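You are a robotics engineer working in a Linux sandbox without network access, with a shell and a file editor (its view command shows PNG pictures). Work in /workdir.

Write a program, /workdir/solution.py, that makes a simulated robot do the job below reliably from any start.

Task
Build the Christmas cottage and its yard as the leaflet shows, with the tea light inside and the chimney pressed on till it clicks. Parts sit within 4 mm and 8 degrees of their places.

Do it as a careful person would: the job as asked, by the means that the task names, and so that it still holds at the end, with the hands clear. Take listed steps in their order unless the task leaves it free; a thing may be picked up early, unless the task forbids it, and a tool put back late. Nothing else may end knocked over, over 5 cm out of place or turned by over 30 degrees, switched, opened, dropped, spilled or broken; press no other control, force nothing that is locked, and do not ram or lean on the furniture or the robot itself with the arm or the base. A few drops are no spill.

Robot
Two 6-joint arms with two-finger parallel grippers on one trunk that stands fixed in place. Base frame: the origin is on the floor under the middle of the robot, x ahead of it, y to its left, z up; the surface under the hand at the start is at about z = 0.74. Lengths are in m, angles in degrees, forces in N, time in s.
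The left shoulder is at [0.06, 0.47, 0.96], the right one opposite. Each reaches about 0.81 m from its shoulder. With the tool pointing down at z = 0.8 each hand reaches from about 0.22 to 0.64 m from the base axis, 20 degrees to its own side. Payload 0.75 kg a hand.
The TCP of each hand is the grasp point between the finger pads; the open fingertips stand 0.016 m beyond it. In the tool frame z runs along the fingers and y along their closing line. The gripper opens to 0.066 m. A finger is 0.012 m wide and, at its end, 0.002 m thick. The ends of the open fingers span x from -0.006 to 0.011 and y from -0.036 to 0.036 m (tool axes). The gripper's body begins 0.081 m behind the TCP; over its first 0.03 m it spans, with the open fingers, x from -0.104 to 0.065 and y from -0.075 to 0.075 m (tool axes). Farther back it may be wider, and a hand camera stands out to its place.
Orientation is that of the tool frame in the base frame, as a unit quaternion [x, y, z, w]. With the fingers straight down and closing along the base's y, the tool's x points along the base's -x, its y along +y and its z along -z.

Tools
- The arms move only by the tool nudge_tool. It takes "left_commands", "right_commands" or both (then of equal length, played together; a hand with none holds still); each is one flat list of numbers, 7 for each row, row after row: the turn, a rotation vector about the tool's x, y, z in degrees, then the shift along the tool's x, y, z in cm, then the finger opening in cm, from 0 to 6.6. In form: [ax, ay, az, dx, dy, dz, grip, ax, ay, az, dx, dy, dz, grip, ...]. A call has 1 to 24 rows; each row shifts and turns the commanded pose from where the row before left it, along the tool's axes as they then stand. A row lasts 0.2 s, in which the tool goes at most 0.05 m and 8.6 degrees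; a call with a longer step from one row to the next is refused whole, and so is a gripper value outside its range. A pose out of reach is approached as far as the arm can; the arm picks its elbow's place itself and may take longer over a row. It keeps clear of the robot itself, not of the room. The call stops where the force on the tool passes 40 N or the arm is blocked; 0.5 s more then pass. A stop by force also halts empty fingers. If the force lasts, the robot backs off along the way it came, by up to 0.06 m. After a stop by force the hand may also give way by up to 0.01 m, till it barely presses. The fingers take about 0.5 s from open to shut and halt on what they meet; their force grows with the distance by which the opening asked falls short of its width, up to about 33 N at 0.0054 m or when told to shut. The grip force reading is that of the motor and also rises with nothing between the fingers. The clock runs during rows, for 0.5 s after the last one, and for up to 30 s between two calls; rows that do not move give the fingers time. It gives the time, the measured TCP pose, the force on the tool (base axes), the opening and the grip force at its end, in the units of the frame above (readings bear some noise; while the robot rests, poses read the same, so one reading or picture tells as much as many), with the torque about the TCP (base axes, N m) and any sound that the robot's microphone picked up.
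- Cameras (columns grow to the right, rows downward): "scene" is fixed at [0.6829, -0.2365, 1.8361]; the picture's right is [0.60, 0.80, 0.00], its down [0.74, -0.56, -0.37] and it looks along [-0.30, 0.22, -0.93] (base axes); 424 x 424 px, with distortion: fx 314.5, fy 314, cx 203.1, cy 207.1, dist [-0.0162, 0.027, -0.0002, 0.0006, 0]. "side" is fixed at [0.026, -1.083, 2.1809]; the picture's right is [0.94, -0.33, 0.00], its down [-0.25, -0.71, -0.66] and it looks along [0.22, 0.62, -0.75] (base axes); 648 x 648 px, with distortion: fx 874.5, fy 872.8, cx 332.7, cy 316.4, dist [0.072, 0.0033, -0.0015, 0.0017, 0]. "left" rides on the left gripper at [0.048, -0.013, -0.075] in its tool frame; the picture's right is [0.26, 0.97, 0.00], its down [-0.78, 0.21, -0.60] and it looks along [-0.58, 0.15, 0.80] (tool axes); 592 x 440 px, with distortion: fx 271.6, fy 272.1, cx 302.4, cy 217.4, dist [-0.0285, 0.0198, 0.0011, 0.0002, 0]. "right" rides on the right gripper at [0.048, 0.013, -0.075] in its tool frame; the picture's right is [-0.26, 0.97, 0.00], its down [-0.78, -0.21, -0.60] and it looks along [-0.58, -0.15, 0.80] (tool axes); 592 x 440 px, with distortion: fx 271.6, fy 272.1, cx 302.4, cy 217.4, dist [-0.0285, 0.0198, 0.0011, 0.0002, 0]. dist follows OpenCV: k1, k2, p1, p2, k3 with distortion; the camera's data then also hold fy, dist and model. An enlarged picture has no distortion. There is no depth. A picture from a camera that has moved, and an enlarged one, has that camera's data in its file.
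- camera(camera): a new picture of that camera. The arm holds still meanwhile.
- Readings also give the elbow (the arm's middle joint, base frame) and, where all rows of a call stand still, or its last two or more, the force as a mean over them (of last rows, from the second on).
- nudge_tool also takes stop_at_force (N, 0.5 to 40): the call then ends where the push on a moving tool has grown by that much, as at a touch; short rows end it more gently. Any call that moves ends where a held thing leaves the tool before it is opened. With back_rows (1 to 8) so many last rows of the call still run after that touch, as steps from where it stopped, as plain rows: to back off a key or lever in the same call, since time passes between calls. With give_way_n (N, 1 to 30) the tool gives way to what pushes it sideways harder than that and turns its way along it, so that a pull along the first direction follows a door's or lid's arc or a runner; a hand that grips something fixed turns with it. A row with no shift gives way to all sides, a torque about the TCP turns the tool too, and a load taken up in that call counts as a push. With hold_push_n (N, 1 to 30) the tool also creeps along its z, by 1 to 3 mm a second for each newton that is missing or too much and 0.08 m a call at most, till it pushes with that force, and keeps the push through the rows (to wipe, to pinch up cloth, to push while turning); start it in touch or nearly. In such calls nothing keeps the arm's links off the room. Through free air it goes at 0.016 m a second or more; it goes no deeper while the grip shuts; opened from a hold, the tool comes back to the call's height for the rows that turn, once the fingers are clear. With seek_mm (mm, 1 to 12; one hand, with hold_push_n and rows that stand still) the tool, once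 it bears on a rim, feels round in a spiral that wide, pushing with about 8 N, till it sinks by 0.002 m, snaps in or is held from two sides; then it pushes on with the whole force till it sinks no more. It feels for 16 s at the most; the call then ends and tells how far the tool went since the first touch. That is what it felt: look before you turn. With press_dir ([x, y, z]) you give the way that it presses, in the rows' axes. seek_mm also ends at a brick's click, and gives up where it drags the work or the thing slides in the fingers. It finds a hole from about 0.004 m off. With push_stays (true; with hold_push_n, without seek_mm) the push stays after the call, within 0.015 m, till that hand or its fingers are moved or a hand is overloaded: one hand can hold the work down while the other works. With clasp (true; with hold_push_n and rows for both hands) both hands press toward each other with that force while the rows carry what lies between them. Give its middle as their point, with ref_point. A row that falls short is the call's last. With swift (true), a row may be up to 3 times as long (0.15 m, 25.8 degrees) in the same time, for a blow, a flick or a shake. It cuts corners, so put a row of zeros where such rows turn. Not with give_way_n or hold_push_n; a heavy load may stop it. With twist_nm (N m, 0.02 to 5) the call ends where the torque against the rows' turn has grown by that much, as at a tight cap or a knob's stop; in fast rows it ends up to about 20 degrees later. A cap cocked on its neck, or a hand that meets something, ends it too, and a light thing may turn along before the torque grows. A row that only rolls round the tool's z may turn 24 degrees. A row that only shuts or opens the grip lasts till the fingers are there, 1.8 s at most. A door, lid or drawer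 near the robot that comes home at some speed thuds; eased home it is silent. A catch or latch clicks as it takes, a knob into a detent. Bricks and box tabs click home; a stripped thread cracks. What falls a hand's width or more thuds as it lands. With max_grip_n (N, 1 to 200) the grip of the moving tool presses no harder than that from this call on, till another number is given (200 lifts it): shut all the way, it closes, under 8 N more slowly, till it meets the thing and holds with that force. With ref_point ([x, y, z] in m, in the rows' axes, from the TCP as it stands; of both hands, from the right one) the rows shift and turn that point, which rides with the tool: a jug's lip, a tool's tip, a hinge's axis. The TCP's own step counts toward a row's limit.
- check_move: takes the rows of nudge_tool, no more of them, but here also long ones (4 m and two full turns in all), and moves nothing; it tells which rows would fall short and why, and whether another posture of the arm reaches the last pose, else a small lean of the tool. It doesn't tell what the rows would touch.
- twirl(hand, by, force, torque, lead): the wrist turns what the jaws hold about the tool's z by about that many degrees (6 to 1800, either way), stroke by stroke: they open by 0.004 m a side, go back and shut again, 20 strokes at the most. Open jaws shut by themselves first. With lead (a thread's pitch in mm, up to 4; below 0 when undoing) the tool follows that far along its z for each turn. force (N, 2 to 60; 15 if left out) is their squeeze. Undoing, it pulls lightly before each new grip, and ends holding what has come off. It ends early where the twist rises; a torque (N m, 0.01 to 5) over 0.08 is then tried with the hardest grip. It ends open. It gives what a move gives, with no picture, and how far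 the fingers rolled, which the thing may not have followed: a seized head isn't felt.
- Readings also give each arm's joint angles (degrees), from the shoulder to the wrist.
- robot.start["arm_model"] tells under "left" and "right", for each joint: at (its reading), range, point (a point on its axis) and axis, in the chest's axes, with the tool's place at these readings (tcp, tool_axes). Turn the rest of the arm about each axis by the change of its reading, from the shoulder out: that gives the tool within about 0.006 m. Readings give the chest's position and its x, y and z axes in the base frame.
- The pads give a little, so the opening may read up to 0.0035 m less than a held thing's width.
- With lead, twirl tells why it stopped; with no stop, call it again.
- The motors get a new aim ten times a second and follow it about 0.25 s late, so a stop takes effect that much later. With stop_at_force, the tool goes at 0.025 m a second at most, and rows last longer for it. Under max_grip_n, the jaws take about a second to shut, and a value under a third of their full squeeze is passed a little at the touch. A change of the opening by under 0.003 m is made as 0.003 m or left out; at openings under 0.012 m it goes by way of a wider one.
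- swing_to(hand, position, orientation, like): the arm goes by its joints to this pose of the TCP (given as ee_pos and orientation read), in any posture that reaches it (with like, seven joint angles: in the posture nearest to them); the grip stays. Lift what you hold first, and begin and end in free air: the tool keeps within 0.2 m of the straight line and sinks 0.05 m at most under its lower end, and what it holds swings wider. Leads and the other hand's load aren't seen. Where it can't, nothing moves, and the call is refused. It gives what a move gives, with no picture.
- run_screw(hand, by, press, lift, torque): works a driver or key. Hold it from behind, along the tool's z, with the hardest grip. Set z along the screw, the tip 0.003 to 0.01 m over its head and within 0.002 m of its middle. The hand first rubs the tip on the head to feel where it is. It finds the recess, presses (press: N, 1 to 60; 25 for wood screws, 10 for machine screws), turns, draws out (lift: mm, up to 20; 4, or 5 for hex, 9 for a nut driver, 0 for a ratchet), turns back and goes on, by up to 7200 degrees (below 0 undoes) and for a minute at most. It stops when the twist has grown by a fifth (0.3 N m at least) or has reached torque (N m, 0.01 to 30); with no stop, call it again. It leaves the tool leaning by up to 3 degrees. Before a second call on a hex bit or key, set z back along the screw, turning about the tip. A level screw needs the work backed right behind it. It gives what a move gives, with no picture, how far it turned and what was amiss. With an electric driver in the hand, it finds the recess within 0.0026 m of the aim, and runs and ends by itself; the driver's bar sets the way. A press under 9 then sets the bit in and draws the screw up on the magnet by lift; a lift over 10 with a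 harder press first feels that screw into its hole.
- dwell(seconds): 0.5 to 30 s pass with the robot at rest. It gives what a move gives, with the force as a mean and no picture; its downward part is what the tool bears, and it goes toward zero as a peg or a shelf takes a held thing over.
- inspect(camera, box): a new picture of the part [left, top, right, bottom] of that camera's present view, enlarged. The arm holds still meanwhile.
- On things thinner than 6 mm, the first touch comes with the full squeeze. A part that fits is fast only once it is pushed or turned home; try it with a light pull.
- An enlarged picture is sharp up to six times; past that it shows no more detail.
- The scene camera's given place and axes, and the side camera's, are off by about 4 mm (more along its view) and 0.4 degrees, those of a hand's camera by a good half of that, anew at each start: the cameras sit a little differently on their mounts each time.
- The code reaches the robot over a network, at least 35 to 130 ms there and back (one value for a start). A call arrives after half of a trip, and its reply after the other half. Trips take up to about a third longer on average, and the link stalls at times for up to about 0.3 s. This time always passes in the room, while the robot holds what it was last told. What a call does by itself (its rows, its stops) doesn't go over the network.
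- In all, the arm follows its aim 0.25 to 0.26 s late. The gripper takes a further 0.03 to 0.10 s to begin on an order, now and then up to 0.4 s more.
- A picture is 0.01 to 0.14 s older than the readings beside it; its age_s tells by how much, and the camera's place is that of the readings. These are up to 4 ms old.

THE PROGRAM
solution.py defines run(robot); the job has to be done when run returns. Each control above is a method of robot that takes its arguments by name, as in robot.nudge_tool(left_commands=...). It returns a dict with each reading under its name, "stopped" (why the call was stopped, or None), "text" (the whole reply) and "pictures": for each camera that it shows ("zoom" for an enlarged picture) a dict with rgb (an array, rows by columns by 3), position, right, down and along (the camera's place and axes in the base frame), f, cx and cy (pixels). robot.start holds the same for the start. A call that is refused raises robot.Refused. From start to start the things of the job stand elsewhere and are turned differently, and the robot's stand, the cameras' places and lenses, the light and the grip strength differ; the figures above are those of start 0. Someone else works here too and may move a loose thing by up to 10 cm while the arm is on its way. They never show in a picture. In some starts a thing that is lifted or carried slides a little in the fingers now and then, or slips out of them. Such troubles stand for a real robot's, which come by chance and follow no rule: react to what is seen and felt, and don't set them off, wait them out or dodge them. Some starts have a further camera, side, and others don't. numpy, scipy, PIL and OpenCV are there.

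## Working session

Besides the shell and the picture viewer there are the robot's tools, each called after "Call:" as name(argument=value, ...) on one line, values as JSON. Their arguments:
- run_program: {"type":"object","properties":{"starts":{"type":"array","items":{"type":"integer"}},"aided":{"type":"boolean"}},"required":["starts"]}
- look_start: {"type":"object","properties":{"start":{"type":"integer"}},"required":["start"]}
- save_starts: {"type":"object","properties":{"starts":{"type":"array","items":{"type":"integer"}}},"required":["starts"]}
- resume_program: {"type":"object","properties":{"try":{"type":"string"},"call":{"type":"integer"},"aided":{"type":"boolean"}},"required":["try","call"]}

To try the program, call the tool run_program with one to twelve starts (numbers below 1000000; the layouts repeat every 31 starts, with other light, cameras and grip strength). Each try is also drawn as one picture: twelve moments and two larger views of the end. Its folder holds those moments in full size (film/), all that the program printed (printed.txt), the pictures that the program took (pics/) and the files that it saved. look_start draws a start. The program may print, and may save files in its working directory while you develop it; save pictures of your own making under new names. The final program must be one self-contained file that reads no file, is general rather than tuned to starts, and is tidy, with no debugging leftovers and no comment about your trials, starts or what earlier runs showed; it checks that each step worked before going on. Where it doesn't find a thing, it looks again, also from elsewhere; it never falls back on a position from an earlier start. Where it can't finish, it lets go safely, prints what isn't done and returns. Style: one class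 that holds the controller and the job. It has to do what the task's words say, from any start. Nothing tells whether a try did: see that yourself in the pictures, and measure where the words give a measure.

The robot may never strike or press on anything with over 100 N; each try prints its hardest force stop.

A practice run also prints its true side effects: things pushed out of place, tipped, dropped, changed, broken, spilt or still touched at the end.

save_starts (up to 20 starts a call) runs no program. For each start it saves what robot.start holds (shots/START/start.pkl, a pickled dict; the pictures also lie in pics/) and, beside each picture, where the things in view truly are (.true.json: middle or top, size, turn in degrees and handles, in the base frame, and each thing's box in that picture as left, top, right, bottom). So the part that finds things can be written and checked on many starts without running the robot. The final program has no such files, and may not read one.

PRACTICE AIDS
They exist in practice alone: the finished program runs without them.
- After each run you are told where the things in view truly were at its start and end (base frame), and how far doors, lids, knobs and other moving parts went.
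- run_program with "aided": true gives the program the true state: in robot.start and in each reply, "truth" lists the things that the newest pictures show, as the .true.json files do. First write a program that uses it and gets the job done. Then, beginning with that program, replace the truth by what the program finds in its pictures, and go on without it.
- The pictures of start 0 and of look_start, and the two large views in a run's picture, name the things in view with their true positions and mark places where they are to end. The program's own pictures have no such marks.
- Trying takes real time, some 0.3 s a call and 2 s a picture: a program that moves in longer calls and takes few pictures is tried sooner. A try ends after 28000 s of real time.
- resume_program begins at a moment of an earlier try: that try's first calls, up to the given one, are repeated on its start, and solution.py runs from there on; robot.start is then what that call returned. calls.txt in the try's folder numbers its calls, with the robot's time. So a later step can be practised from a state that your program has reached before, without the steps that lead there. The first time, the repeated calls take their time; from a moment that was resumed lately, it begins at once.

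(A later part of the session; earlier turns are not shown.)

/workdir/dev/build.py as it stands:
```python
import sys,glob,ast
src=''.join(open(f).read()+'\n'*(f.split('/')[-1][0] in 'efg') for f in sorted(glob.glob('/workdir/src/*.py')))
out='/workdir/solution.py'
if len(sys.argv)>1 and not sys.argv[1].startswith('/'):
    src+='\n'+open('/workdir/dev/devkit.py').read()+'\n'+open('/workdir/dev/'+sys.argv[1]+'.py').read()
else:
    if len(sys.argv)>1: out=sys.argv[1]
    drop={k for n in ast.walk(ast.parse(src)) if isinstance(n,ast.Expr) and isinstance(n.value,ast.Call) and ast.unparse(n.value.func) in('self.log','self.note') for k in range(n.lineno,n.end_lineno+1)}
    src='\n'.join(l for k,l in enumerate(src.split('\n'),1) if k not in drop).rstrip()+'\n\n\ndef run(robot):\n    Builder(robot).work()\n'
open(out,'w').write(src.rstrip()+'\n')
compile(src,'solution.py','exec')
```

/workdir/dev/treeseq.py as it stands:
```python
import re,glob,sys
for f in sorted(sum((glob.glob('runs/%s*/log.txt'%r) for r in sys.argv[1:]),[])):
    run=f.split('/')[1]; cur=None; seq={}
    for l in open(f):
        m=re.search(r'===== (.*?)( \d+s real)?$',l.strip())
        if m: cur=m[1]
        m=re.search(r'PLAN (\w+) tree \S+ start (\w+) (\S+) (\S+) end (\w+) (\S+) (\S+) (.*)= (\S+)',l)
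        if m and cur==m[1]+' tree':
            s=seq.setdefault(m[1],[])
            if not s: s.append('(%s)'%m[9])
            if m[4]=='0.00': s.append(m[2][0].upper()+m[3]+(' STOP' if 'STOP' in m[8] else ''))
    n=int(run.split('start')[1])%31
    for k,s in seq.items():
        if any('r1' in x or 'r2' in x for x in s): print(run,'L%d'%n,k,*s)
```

Call:
run_program(starts=[167,174,184,151,154,149,141,133])

```text
start 167: the program ran to its end; ended at 1717 s after 981 calls; force stops 0; side effects: none; picture: runs/053_start167/film.png
truly, at the start (base frame, m): snowy yard base middle [0.548, 0.099, 0.752], turned -95.0 degrees; grooved corner post middle [0.396, 0.493, 0.785], turned -91.0 degrees; grooved corner post middle [0.395, 0.427, 0.785], turned -91.0 degrees; grooved corner post middle [0.394, 0.361, 0.785], turned -91.0 degrees; grooved corner post middle [0.394, 0.295, 0.785], turned -91.0 degrees; door wall middle [0.455, 0.458, 0.793], turned -91.0 degrees; window wall middle [0.454, 0.328, 0.793], turned -91.0 degrees; gable wall middle [0.516, 0.477, 0.812], turned -91.0 degrees; gable wall middle [0.591, 0.476, 0.812], turned -91.0 degrees; battery tea light middle [0.612, -0.206, 0.776], turned 141.0 degrees; cottage roof middle [0.564, 0.34, 0.794], turned -91.0 degrees; picket fence middle [0.398, -0.299, 0.77], turned -90.0 degrees; picket fence middle [0.453, -0.298, 0.77], turned -90.0 degrees; green brush tree middle [0.597, -0.132, 0.804], turned -90.0 degrees; pink brush tree middle [0.379, -0.456, 0.753], turned 30.0 degrees; red brush tree middle [0.741, -0.31, 0.754], turned 5.0 degrees
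truly, at the end (base frame, m): snowy yard base middle [0.406, 0.069, 0.752], turned -98.0 degrees; grooved corner post middle [0.485, 0.112, 0.787], turned 173.0 degrees; grooved corner post middle [0.47, 0.007, 0.787], turned 82.0 degrees; grooved corner post middle [0.397, 0.017, 0.787], turned -7.0 degrees; grooved corner post middle [0.412, 0.122, 0.787], turned -98.0 degrees; door wall middle [0.404, 0.069, 0.795], turned 82.0 degrees; window wall middle [0.478, 0.059, 0.795], turned 82.0 degrees; gable wall middle [0.434, 0.012, 0.814], turned 173.0 degrees; gable wall middle [0.448, 0.117, 0.814], turned 173.0 degrees; battery tea light middle [0.441, 0.066, 0.778], turned 139.0 degrees; cottage roof middle [0.441, 0.064, 0.859], turned 83.0 degrees; picket fence middle [0.313, 0.024, 0.772], turned 82.0 degrees; picket fence middle [0.329, 0.139, 0.772], turned -98.0 degrees; green brush tree middle [0.482, 0.163, 0.806], turned 63.0 degrees; pink brush tree middle [0.4, 0.171, 0.788], turned 35.0 degrees; red brush tree middle [0.447, -0.04, 0.796], turned 4.0 degrees
The cottage and its yard are built.

start 174: the program ran to its end; ended at 1713 s after 987 calls; force stops 0; side effects: none; picture: runs/053_start174/film.png
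truly, at the start (base frame, m): snowy yard base middle [0.517, -0.003, 0.752], turned -84.0 degrees; grooved corner post middle [0.406, 0.465, 0.785], turned -105.0 degrees; grooved corner post middle [0.388, 0.402, 0.785], turned -105.0 degrees; grooved corner post middle [0.371, 0.338, 0.785], turned -105.0 degrees; grooved corner post middle [0.353, 0.274, 0.785], turned -105.0 degrees; door wall middle [0.454, 0.415, 0.793], turned -105.0 degrees; window wall middle [0.42, 0.29, 0.793], turned -105.0 degrees; gable wall middle [0.517, 0.419, 0.812], turned -105.0 degrees; gable wall middle [0.59, 0.399, 0.812], turned -105.0 degrees; battery tea light middle [0.61, -0.457, 0.765], turned -166.0 degrees; cottage roof middle [0.538, 0.252, 0.794], turned 128.0 degrees; picket fence middle [0.366, -0.385, 0.77], turned -87.0 degrees; picket fence middle [0.421, -0.383, 0.77], turned -87.0 degrees; green brush tree middle [0.705, -0.256, 0.754], turned 108.0 degrees; pink brush tree middle [0.316, -0.369, 0.78], turned -13.0 degrees; red brush tree middle [0.711, -0.308, 0.754], turned -83.0 degrees
truly, at the end (base frame, m): snowy yard base middle [0.37, 0.045, 0.752], turned -82.0 degrees; grooved corner post middle [0.434, 0.107, 0.787], turned -173.0 degrees; grooved corner post middle [0.448, 0.002, 0.788], turned 98.0 degrees; grooved corner post middle [0.375, -0.008, 0.787], turned 7.0 degrees; grooved corner post middle [0.361, 0.097, 0.788], turned -82.0 degrees; door wall middle [0.368, 0.044, 0.795], turned -83.0 degrees; window wall middle [0.442, 0.054, 0.795], turned 98.0 degrees; gable wall middle [0.411, -0.004, 0.814], turned 8.0 degrees; gable wall middle [0.397, 0.102, 0.814], turned -172.0 degrees; battery tea light middle [0.404, 0.05,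 0.778], turned -39.0 degrees; cottage roof middle [0.404, 0.05, 0.859], turned -82.0 degrees; picket fence middle [0.292, -0.024, 0.772], turned -82.0 degrees; picket fence middle [0.277, 0.091, 0.772], turned 98.0 degrees; green brush tree middle [0.417, 0.155, 0.806], turned 15.0 degrees; pink brush tree middle [0.337, 0.141, 0.788], turned -4.0 degrees; red brush tree middle [0.438, -0.05, 0.796], turned -152.0 degrees
The cottage and its yard are built.

start 184: the program ran to its end; ended at 1713 s after 1046 calls; force stops 0; side effects: none; picture: runs/053_start184/film.png
truly, at the start (base frame, m): snowy yard base middle [0.593, 0.016, 0.752], turned -83.0 degrees; grooved corner post middle [0.502, 0.459, 0.785], turned -89.0 degrees; grooved corner post middle [0.503, 0.393, 0.785], turned -89.0 degrees; grooved corner post middle [0.504, 0.327, 0.785], turned -89.0 degrees; grooved corner post middle [0.504, 0.261, 0.785], turned -89.0 degrees; door wall middle [0.563, 0.425, 0.793], turned -89.0 degrees; window wall middle [0.564, 0.295, 0.793], turned -89.0 degrees; gable wall middle [0.622, 0.445, 0.812], turned -89.0 degrees; gable wall middle [0.697, 0.446, 0.812], turned -89.0 degrees; battery tea light middle [0.627, -0.334, 0.776], turned -81.0 degrees; cottage roof middle [0.677, 0.298, 0.794], turned 108.0 degrees; picket fence middle [0.462, -0.371, 0.77], turned -94.0 degrees; picket fence middle [0.517, -0.375, 0.77], turned -94.0 degrees; green brush tree middle [0.728, -0.286, 0.798], turned -42.0 degrees; pink brush tree middle [0.795, -0.369, 0.753], turned -70.0 degrees; red brush tree middle [0.795, -0.449, 0.754], turned 95.0 degrees
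truly, at the end (base frame, m): snowy yard base middle [0.458, 0.037, 0.752], turned -81.0 degrees; grooved corner post middle [0.521, 0.1, 0.787], turned -172.0 degrees; grooved corner post middle [0.537, -0.005, 0.787], turned 99.0 degrees; grooved corner post middle [0.464, -0.016, 0.787], turned 8.0 degrees; grooved corner post middle [0.448, 0.089, 0.787], turned -81.0 degrees; door wall middle [0.457, 0.036, 0.795], turned -81.0 degrees; window wall middle [0.53, 0.047, 0.795], turned -81.0 degrees; gable wall middle [0.501, -0.011, 0.814], turned -171.0 degrees; gable wall middle [0.485, 0.095, 0.814], turned 9.0 degrees; battery tea light middle [0.493, 0.042, 0.778], turned 173.0 degrees; cottage roof middle [0.493, 0.044, 0.859], turned 99.0 degrees; picket fence middle [0.382, -0.033, 0.772], turned -81.0 degrees; picket fence middle [0.364, 0.082, 0.772], turned 98.0 degrees; green brush tree middle [0.504, 0.148, 0.806], turned -145.0 degrees; pink brush tree middle [0.423, 0.133, 0.788], turned 55.0 degrees; red brush tree middle [0.528, -0.056, 0.796], turned -140.0 degrees
The cottage and its yard are built.

start 151: the program ran to its end; ended at 1813 s after 1069 calls; force stops 0; side effects: none; picture: runs/053_start151/film.png
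truly, at the start (base frame, m): snowy yard base middle [0.57, 0.136, 0.752], turned 84.0 degrees; grooved corner post middle [0.403, 0.542, 0.785], turned -92.0 degrees; grooved corner post middle [0.4, 0.476, 0.785], turned -92.0 degrees; grooved corner post middle [0.397, 0.41, 0.785], turned -92.0 degrees; grooved corner post middle [0.394, 0.344, 0.785], turned -92.0 degrees; door wall middle [0.461, 0.504, 0.793], turned -92.0 degrees; window wall middle [0.456, 0.375, 0.793], turned -92.0 degrees; gable wall middle [0.522, 0.522, 0.812], turned -92.0 degrees; gable wall middle [0.597, 0.519, 0.812], turned -92.0 degrees; battery tea light middle [0.585, -0.227, 0.776], turned -84.0 degrees; cottage roof middle [0.566, 0.383, 0.794], turned -92.0 degrees; picket fence middle [0.415, -0.265, 0.77], turned -90.0 degrees; picket fence middle [0.47, -0.265, 0.77], turned -90.0 degrees; green brush tree middle [0.574, -0.441, 0.754], turned 5.0 degrees; pink brush tree middle [0.747, -0.221, 0.753], turned -114.0 degrees; red brush tree middle [0.487, -0.009, 0.763], turned 62.0 degrees
truly, at the end (base frame, m): snowy yard base middle [0.379, 0.091, 0.752], turned 87.0 degrees; grooved corner post middle [0.304, 0.042, 0.786], turned -3.0 degrees; grooved corner post middle [0.31, 0.148, 0.786], turned -93.0 degrees; grooved corner post middle [0.384, 0.144, 0.787], turned 177.0 degrees; grooved corner post middle [0.378, 0.038, 0.787], turned 87.0 degrees; door wall middle [0.381, 0.091, 0.794], turned 87.0 degrees; window wall middle [0.307, 0.095, 0.793], turned 87.0 degrees; gable wall middle [0.346, 0.146, 0.813], turned 177.0 degrees; gable wall middle [0.34, 0.039, 0.813], turned 177.0 degrees; battery tea light middle [0.344, 0.092, 0.777], turned -85.0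 degrees; cottage roof middle [0.342, 0.092, 0.857], turned -93.0 degrees; picket fence middle [0.468, 0.144, 0.772], turned -93.0 degrees; picket fence middle [0.462, 0.029, 0.772], turned 87.0 degrees; green brush tree middle [0.312, -0.008, 0.805], turned -142.0 degrees; pink brush tree middle [0.394, -0.01, 0.787], turned 56.0 degrees; red brush tree middle [0.329, 0.196, 0.795], turned 31.0 degrees
The cottage and its yard are built.

start 154: the program ran to its end; ended at 1622 s after 971 calls; force stops 0; side effects: none; picture: runs/053_start154/film.png
truly, at the start (base frame, m): snowy yard base middle [0.542, 0.021, 0.752], turned 179.0 degrees; grooved corner post middle [0.438, 0.426, 0.785], turned -92.0 degrees; grooved corner post middle [0.436, 0.36, 0.785], turned -92.0 degrees; grooved corner post middle [0.434, 0.294, 0.785], turned -92.0 degrees; grooved corner post middle [0.431, 0.228, 0.785], turned -92.0 degrees; door wall middle [0.497, 0.389, 0.793], turned -92.0 degrees; window wall middle [0.492, 0.259, 0.793], turned -92.0 degrees; gable wall middle [0.558, 0.406, 0.812], turned -92.0 degrees; gable wall middle [0.633, 0.404, 0.812], turned -92.0 degrees; battery tea light middle [0.457, -0.274, 0.776], turned 71.0 degrees; cottage roof middle [0.594, 0.248, 0.794], turned -4.0 degrees; picket fence middle [0.403, -0.364, 0.77], turned -91.0 degrees; picket fence middle [0.458, -0.365, 0.77], turned -91.0 degrees; green brush tree middle [0.666, -0.174, 0.798], turned -91.0 degrees; pink brush tree middle [0.395, -0.141, 0.78], turned -1.0 degrees; red brush tree middle [0.746, -0.238, 0.754], turned 86.0 degrees
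truly, at the end (base frame, m): snowy yard base middle [0.42, 0.04, 0.752], turned 174.0 degrees; grooved corner post middle [0.465, -0.037, 0.787], turned 83.0 degrees; grooved corner post middle [0.36, -0.026, 0.787], turned -6.0 degrees; grooved corner post middle [0.368, 0.048, 0.787], turned -96.0 degrees; grooved corner post middle [0.473, 0.036, 0.788], turned 174.0 degrees; door wall middle [0.42, 0.042, 0.795], turned 173.0 degrees; window wall middle [0.412, -0.031, 0.795], turned -7.0 degrees; gable wall middle [0.364, 0.011, 0.814], turned 83.0 degrees; gable wall middle [0.469, -0.001, 0.814], turned -97.0 degrees; battery tea light middle [0.417, 0.006, 0.778], turned 66.0 degrees; cottage roof middle [0.415, 0.005, 0.859], turned -7.0 degrees; picket fence middle [0.372, 0.132, 0.772], turned -7.0 degrees; picket fence middle [0.487, 0.119, 0.772], turned 174.0 degrees; green brush tree middle [0.516, -0.033, 0.807], turned -10.0 degrees; pink brush tree middle [0.522, 0.049, 0.788], turned -175.0 degrees; red brush tree middle [0.312, -0.003, 0.796], turned -169.0 degrees
The cottage and its yard are built.

start 149: the program ran to its end; ended at 1626 s after 976 calls; force stops 0; side effects: none; picture: runs/053_start149/film.png
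truly, at the start (base frame, m): snowy yard base middle [0.517, 0.016, 0.752], turned -1.0 degrees; grooved corner post middle [0.409, 0.446, 0.785], turned -95.0 degrees; grooved corner post middle [0.403, 0.38, 0.785], turned -95.0 degrees; grooved corner post middle [0.397, 0.314, 0.785], turned -95.0 degrees; grooved corner post middle [0.391, 0.249, 0.785], turned -95.0 degrees; door wall middle [0.466, 0.405, 0.793], turned -95.0 degrees; window wall middle [0.454, 0.276, 0.793], turned -95.0 degrees; gable wall middle [0.527, 0.42, 0.812], turned -95.0 degrees; gable wall middle [0.602, 0.413, 0.812], turned -95.0 degrees; battery tea light middle [0.72, -0.299, 0.765], turned -69.0 degrees; cottage roof middle [0.608, 0.214, 0.785], turned -5.0 degrees; picket fence middle [0.459, -0.371, 0.77], turned -87.0 degrees; picket fence middle [0.514, -0.369, 0.77], turned -87.0 degrees; green brush tree middle [0.652, -0.198, 0.804], turned -87.0 degrees; pink brush tree middle [0.562, -0.506, 0.753], turned 5.0 degrees; red brush tree middle [0.659, -0.368, 0.794], turned -87.0 degrees
truly, at the end (base frame, m): snowy yard base middle [0.417, 0.046, 0.753], turned 2.0 degrees; grooved corner post middle [0.361, 0.116, 0.787], turned -88.0 degrees; grooved corner post middle [0.467, 0.12, 0.787], turned -178.0 degrees; grooved corner post middle [0.47, 0.046, 0.788], turned 93.0 degrees; grooved corner post middle [0.364, 0.042, 0.787], turned 2.0 degrees; door wall middle [0.417, 0.044, 0.795], turned 2.0 degrees; window wall middle [0.413, 0.118, 0.794], turned -178.0 degrees; gable wall middle [0.468, 0.083, 0.814], turned -87.0 degrees; gable wall middle [0.362, 0.078, 0.813], turned 93.0 degrees; battery tea light middle [0.416, 0.081, 0.778], turned -150.0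 degrees; cottage roof middle [0.413, 0.081, 0.858], turned 3.0 degrees; picket fence middle [0.478, -0.038, 0.773], turned -178.0 degrees; picket fence middle [0.363, -0.042, 0.772], turned -178.0 degrees; green brush tree middle [0.311, 0.104, 0.805], turned -141.0 degrees; pink brush tree middle [0.318, 0.022, 0.788], turned -148.0 degrees; red brush tree middle [0.517, 0.106, 0.797], turned 171.0 degrees
The cottage and its yard are built.

start 141: the program ran to its end; ended at 1441 s after 859 calls; force stops 0; side effects: none; picture: runs/053_start141/film.png
truly, at the start (base frame, m): snowy yard base middle [0.52, 0.047, 0.752], turned -5.0 degrees; grooved corner post middle [0.399, 0.479, 0.785], turned -98.0 degrees; grooved corner post middle [0.39, 0.414, 0.785], turned -98.0 degrees; grooved corner post middle [0.382, 0.349, 0.785], turned -98.0 degrees; grooved corner post middle [0.373, 0.283, 0.785], turned -98.0 degrees; door wall middle [0.454, 0.437, 0.793], turned -98.0 degrees; window wall middle [0.437, 0.308, 0.793], turned -98.0 degrees; gable wall middle [0.516, 0.448, 0.812], turned -98.0 degrees; gable wall middle [0.591, 0.438, 0.812], turned -98.0 degrees; battery tea light middle [0.402, -0.136, 0.776], turned 7.0 degrees; cottage roof middle [0.553, 0.299, 0.794], turned 150.0 degrees; picket fence middle [0.385, -0.344, 0.77], turned -92.0 degrees; picket fence middle [0.44, -0.345, 0.77], turned -92.0 degrees; green brush tree middle [0.589, -0.184, 0.804], turned -92.0 degrees; pink brush tree middle [0.667, -0.389, 0.78], turned 176.0 degrees; red brush tree middle [0.647, -0.249, 0.788], turned 86.0 degrees
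truly, at the end (base frame, m): snowy yard base middle [0.409, 0.038, 0.752], turned -2.0 degrees; grooved corner post middle [0.358, 0.112, 0.786], turned -92.0 degrees; grooved corner post middle [0.464, 0.109, 0.787], turned 178.0 degrees; grooved corner post middle [0.462, 0.035, 0.787], turned 89.0 degrees; grooved corner post middle [0.356, 0.038, 0.786], turned -2.0 degrees; door wall middle [0.409, 0.036, 0.794], turned 178.0 degrees; window wall middle [0.412, 0.11, 0.794], turned -2.0 degrees; gable wall middle [0.463, 0.071, 0.813], turned 87.0 degrees; gable wall middle [0.357, 0.075, 0.813], turned -92.0 degrees; battery tea light middle [0.411, 0.074, 0.777], turned 54.0 degrees; cottage roof middle [0.409, 0.073, 0.858], turned 178.0 degrees; picket fence middle [0.464, -0.049, 0.772], turned 178.0 degrees; picket fence middle [0.348, -0.046, 0.771], turned -2.0 degrees; green brush tree middle [0.308, 0.104, 0.805], turned -144.0 degrees; pink brush tree middle [0.308, 0.022, 0.786], turned 155.0 degrees; red brush tree middle [0.513, 0.09, 0.797], turned 113.0 degrees
The cottage and its yard are built.

start 133: the program ran to its end; ended at 1658 s after 970 calls; force stops 0; side effects: none; picture: runs/053_start133/film.png
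truly, at the start (base frame, m): snowy yard base middle [0.455, 0.028, 0.752], turned -171.0 degrees; grooved corner post middle [0.349, 0.465, 0.785], turned -94.0 degrees; grooved corner post middle [0.344, 0.399, 0.785], turned -94.0 degrees; grooved corner post middle [0.339, 0.333, 0.785], turned -94.0 degrees; grooved corner post middle [0.334, 0.267, 0.785], turned -94.0 degrees; door wall middle [0.406, 0.425, 0.793], turned -94.0 degrees; window wall middle [0.396, 0.296, 0.793], turned -94.0 degrees; gable wall middle [0.467, 0.441, 0.812], turned -94.0 degrees; gable wall middle [0.542, 0.435, 0.812], turned -94.0 degrees; battery tea light middle [0.518, -0.131, 0.765], turned 6.0 degrees; cottage roof middle [0.535, 0.291, 0.794], turned 33.0 degrees; picket fence middle [0.369, -0.359, 0.77], turned -90.0 degrees; picket fence middle [0.424, -0.359, 0.77], turned -90.0 degrees; green brush tree middle [0.604, -0.514, 0.754], turned -177.0 degrees; pink brush tree middle [0.57, -0.281, 0.786], turned -90.0 degrees; red brush tree middle [0.569, -0.366, 0.794], turned -90.0 degrees
truly, at the end (base frame, m): snowy yard base middle [0.365, 0.042, 0.752], turned -172.0 degrees; grooved corner post middle [0.427, -0.022, 0.787], turned 98.0 degrees; grooved corner post middle [0.322, -0.037, 0.787], turned 8.0 degrees; grooved corner post middle [0.312, 0.037, 0.787], turned -82.0 degrees; grooved corner post middle [0.417, 0.051, 0.788], turned -172.0 degrees; door wall middle [0.365, 0.044, 0.795], turned -172.0 degrees; window wall middle [0.374, -0.03, 0.795], turned -172.0 degrees; gable wall middle [0.317, 0.0, 0.814], turned 97.0 degrees; gable wall middle [0.423, 0.014, 0.814], turned -82.0 degrees; battery tea light middle [0.37, 0.008, 0.778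], turned 72.0 degrees; cottage roof middle [0.369, 0.007, 0.859], turned 8.0 degrees; picket fence middle [0.295, 0.119, 0.772], turned 8.0 degrees; picket fence middle [0.411, 0.135, 0.772], turned -172.0 degrees; green brush tree middle [0.475, -0.005, 0.806], turned 11.0 degrees; pink brush tree middle [0.461, 0.075, 0.788], turned -54.0 degrees; red brush tree middle [0.27, -0.027, 0.796], turned 0.0 degrees
The cottage and its yard are built.
```

```bash
cd /workdir && export OMP_NUM_THREADS=1 && python dev/build.py >/dev/null; for d in runs/053_*; do echo "== $d"; grep -E "TROUBLE|ASIDE|GAVE|reply|RESULT roof|HOME|REVIEW roof|SLIDE" $d/log.txt | grep -v snap | cut -c1-150; done; python dev/treeseq.py 053; dev/wide 053
```

```text
== runs/053_start133
[541 904s] RESULT roof [-0.67 -0.1   0.05 -0.4   0.03 -0.35]
[544 911s] TROUBLE the chimney is not where it was expected
[570 968s] TROUBLE the chimney sits badly in the fingers
[607 1018s] HOME [-0.9  -0.87 -0.02 -0.23  0.07 -0.43] [-0.09 -0.24  1.13 -0.13  0.22 -0.  ]
[965 1645s] REVIEW roof 0.88 [ 0.72 -0.79 -0.04 -0.21 -0.13 -0.24]
== runs/053_start141
[503 842s] RESULT roof [-0.48  0.57  0.07 -0.25 -0.09 -0.08]
[576 967s] HOME [-0.82  0.16 -0.47  0.04  0.16 -0.19] [-0.05 -0.14  1.45  0.4   0.17  0.  ]
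[854 1428s] REVIEW roof 0.93 [ 0.73 -0.06  0.04  0.1  -0.31 -0.26]
== runs/053_start149
[235 382s] ASIDE red tree
[543 924s] RESULT roof [-1.49  0.08 -0.38 -0.67 -0.36  0.08]
[617 1047s] HOME [-0.24  0.03 -0.25 -0.24  0.05  0.09] [-0.09 -0.02  0.94 -0.04  0.1  -0.  ]
[971 1614s] REVIEW roof 0.83 [-1.32 -0.02 -0.29 -0.18 -0.33  0.24]
== runs/053_start151
[65 142s] ASIDE red tree
[550 886s] RESULT roof [ 0.35 -0.95 -0.44  0.26  0.41  0.29]
[550 886s] ASIDE chimney
[550 886s] TROUBLE no grip gets hold of the chimney
[613 1033s] HOME [-0.48 -0.72 -0.62 -0.08 -0.05  0.02] [-0.2  -0.15  1.05  0.24 -0.43  0.  ]
[1064 1801s] REVIEW roof 0.99 [-0.53 -0.95  0.01  0.04 -0.22 -0.04]
== runs/053_start154
[490 808s] RESULT roof [-2.27 -0.01  0.05 -0.34  0.04 -0.19]
[524 843s] RESULT roof [-1.14 -0.32 -0.02 -0.37  0.05 -0.21]
[541 886s] TROUBLE the chimney sits badly in the fingers
[579 932s] HOME [-1.26 -0.55 -0.04 -0.09  0.05 -0.14] [ 0.26 -0.4   1.15 -0.38 -0.16  0.  ]
[966 1610s] REVIEW roof 0.84 [-0.69 -0.33  0.05 -0.03 -0.15 -0.58]
== runs/053_start167
[503 840s] RESULT roof [ 0.7  -0.37 -0.24  0.02  0.48  0.45]
[976 1705s] REVIEW roof 0.98 [ 0.95 -0.11 -0.89  0.5   0.76  0.8 ]
== runs/053_start174
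[529 864s] RESULT roof [ 1.16  0.01 -0.29  0.01  0.5   0.04]
[603 982s] HOME [ 0.43  0.58 -0.    0.04 -0.12 -0.1 ] [ 0.04 -0.11  0.73  0.31  0.38  0.  ]
[982 1700s] REVIEW roof 0.99 [ 0.62  1.19 -1.01 -0.14  1.23 -0.15]
== runs/053_start184
[564 904s] RESULT roof [ 1.77 -3.4  -0.19 -0.05  0.38  0.67]
[595 933s] RESULT roof [ 0.57  1.87 -0.1  -0.09  0.36  0.38]
[1041 1702s] REVIEW roof 0.98 [ 0.7   2.58 -0.93 -0.12  0.99  0.39]
053_start133 L9 green (11.2) R-59/r1
053_start141 L17 red (13.9) R51/r0 L38/r2
053_start149 L25 red (11.7) R105/r0 R104/r0 L38/r1
053_start151 L27 pink (21.1) R149/r3 L0/r1
053_start154 L30 green (6.1) R37/r1
```

View /workdir/v/wide.png

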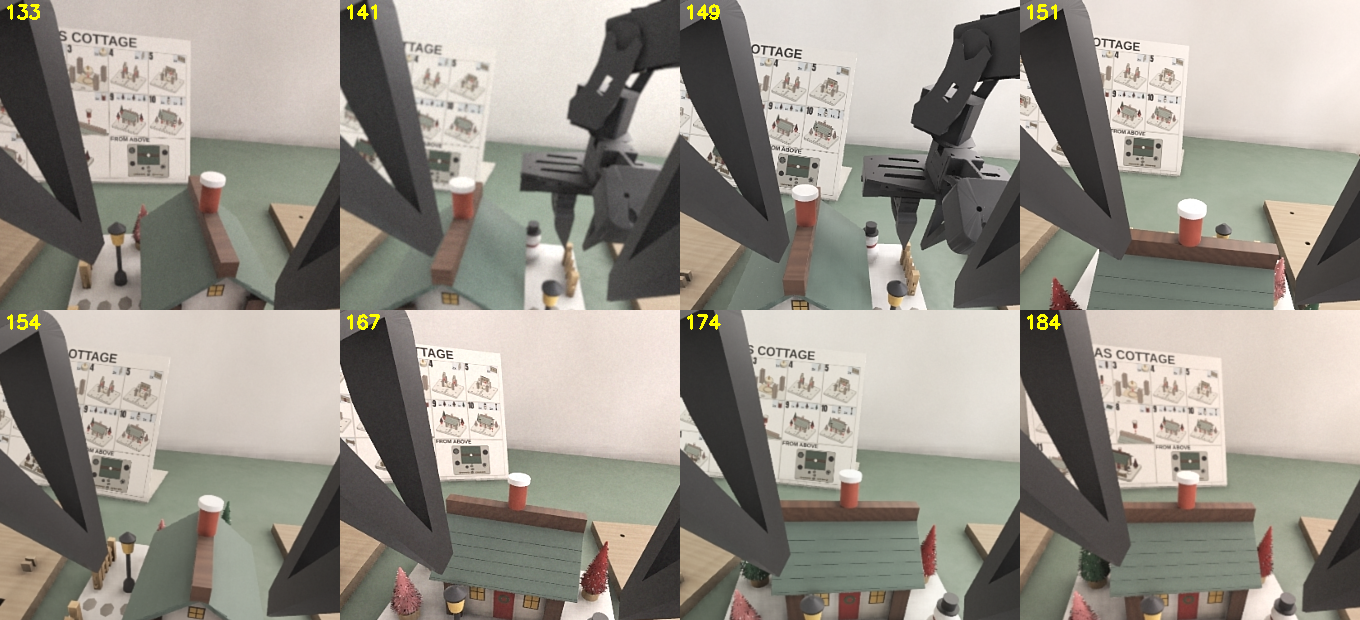

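```bash
cd /workdir && for s in 167 184; do grep -B3 -A3 snap runs/053_start$s/log.txt | cut -c1-140; done; echo; dev/lr 053 133 541 585 | cut -c1-190 | head -50; dev/lr 053 151 550 570 | cut -c1-190 | head -30
```

```text
[550 935s] hover [-0.4  -1.22 15.19 -0.08 -0.06  0.21]
[551 938s] touch [ 0.36 -1.69 12.59 -0.14 -0.17 -0.16]
[552 939s] press [-4.39 -0.4   6.48 -0.2   0.98 -0.07] 4
[553 940s]   reply ['heard: snap']
[553 940s] lower -2.00 [ 0.11 -1.39  0.56 -0.27 -0.17 -0.12]
[555 940s]   see#156 r sur 1.3 base:74/79(0.3) boar:29/29(0.2) rack:73/73(0.3) 
[555 940s]   see#157 l sur 1.0 base:17/17(0.3) boar:27/27(0.4) rack:33/33(0.2) chim:49/49(0.3) 
[640 1020s] hover [-0.19 -0.24 16.14  0.01  0.03 -0.18]
[641 1022s] touch [-0.77  0.1  12.26  0.06  0.13 -0.29]
[642 1023s] press [-1.88  1.74  7.69  0.39  0.41 -0.25] 4
[643 1024s]   reply ['heard: snap']
[643 1024s] lower -2.00 [ 0.4  -1.1   0.05 -0.27 -0.1  -0.2 ]
[645 1024s]   see#180 r sur 1.1 base:54/56(0.4) rack:38/38(0.2) chim:16/16(0.2) 
[645 1024s]   see#181 l sur 0.9 boar:35/35(0.4) chim:50/51(0.2) 

[541 904s]   see#150 r sur 1.2 base:63/65(0.2) rack:39/39(0.2) roof:482/495(0.9) 
[541 904s]   see#151 l sur 2.5 base:192/196(0.2) boar:20/20(0.4) rack:48/48(0.3) roof:435/500(0.9) 
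[541 904s] RESULT roof [-0.67 -0.1   0.05 -0.4   0.03 -0.35]
[541 904s] ===== chimney 1124s real
[541 904s] PLAN chimney 0.7s start right 59/r1 1.17 end right 59/r1 0.66  [375.   9. 883.] = 4.5
[544 911s]   doubt
[544 911s]   see#152 r sur 1.4 boar:123/123(0.4) !chimney:0.03
[544 911s]   seek#153 chimney 0.14>0.19
[544 911s] TROUBLE the chimney is not where it was expected
[544 911s]   doubt
[547 920s]   see#154 r sur 0.6 boar:89/89(0.3) 
[551 927s]   see#155 r sur 1.1 boar:92/92(0.6) pink:6/12(0.4) 
[554 927s] PIN#156 chimney True [ 463.01 -315.18  767.79] tilt 86 0.69/0.74/0.94 0.46/0.47/0.49 0.40/0.41/0.21 0.35/0.40/0.52 0.25/0.26/0.11 0.35/0.74/0.00
[554 927s] PLAN chimney 3.8s start right -75/r0 0.61 end right -75/r0 0.73  [375.   9. 883.] = 8.0
[557 937s]   see#157 r sur 1.0 boar:59/59(0.3) chim:140/157(0.6) 
[561 942s] closed chimney 19.50 21.00 [ 0.11 -0.    1.4   0.   -0.09 -0.  ]
[563 946s] PLAN chimney 0.0s start right -75/r0 0.00 end right -75/r0 0.74  [375.   9. 883.] = 7.4
[570 968s]   see#158 l sur 1.0 base:31/31(1.0) boar:55/56(0.7) ~snow:8/20(0.7) chim:24/24(1.8) 
[570 968s]   see#159 r sur 0.8 rack:84/85(1.1) chim:32/33(0.3) 
[570 968s] TROUBLE the chimney sits badly in the fingers
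[570 968s]   doubt
[570 968s] PLAN chimney 0.0s start right -75/r0 0.00 end right -75/r0 0.75  [376.   9. 883.] = 7.4
[574 976s]   see#160 l sur 0.8 base:33/33(1.7) boar:54/55(1.6) chim:21/21(1.5) 
[574 976s]   see#161 r sur 0.9 base:13/13(0.4) rack:70/71(1.0) chim:30/30(0.6) 
[579 978s]   see#162 l sur 1.7 base:33/33(0.1) boar:119/120(0.3) chim:70/70(0.7) 
[579 978s]   see#163 r sur 1.0 base:17/17(0.2) rack:158/160(0.3) chim:67/68(0.1) 
[581 982s] hover [-0.39  0.62 15.22  0.04  0.24 -0.03]
[582 983s] touch [ 0.08  0.7  11.13  0.15 -0.38  0.06]
[583 984s] press [-3.44 -2.88  1.93 -1.53 -0.89  1.11] 4
[584 986s] lower -2.00 [-0.08  0.28  1.36  0.18 -0.13 -0.08]
[550 886s]   see#151 r sur 1.8 base:99/99(0.5) boar:63/64(0.2) rack:68/68(0.3) roof:461/483(0.5) 
[550 886s]   see#152 l sur 2.8 base:74/74(0.7) rack:55/55(0.2) roof:419/434(0.9) 
[550 886s] RESULT roof [ 0.35 -0.95 -0.44  0.26  0.41  0.29]
[550 886s] ===== chimney 1032s real
[550 886s] PLAN chimney 12.1s none
[550 886s] PLAN chimney 11.8s none
[550 886s] ASIDE chimney
[550 886s] PLAN chimney 13.4s none
[550 886s] PLAN chimney 13.6s none
[550 886s] PLAN chimney 13.6s none
[550 886s] PLAN chimney 13.8s none
[550 886s] PLAN chimney 15.4s none
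[550 886s] TROUBLE no grip gets hold of the chimney
[550 886s]   doubt
[556 941s]   see#153 r sur 0.3 boar:93/93(0.5) 
[559 946s]   see#154 r sur 0.7 boar:71/71(1.3) 
[562 946s] PIN#155 chimney True [ 723.28 -273.88  749.78] tilt 85 0.81/1.34/0.91 0.57/0.98/0.92 0.37/0.65/0.33 0.35/1.34/0.95
[562 946s] PLAN chimney 0.2s start right 45/r0 2.19 end right 45/r0 0.29  [348.  91. 882.] = 3.2
[566 958s]   see#156 r sur 1.5 boar:80/80(1.5) chim:153/154(1.7) 
[570 963s] closed chimney 19.60 21.00 [ 0.51 -0.   -0.15 -0.    0.06  0.  ]
```

```bash
cd /workdir && export OMP_NUM_THREADS=1 && cp solution.py bak/final_053.py && tar czf bak/ctx20a.tgz src dev/*.py && python dev/build.py exp19
```

```text
(no output)
```

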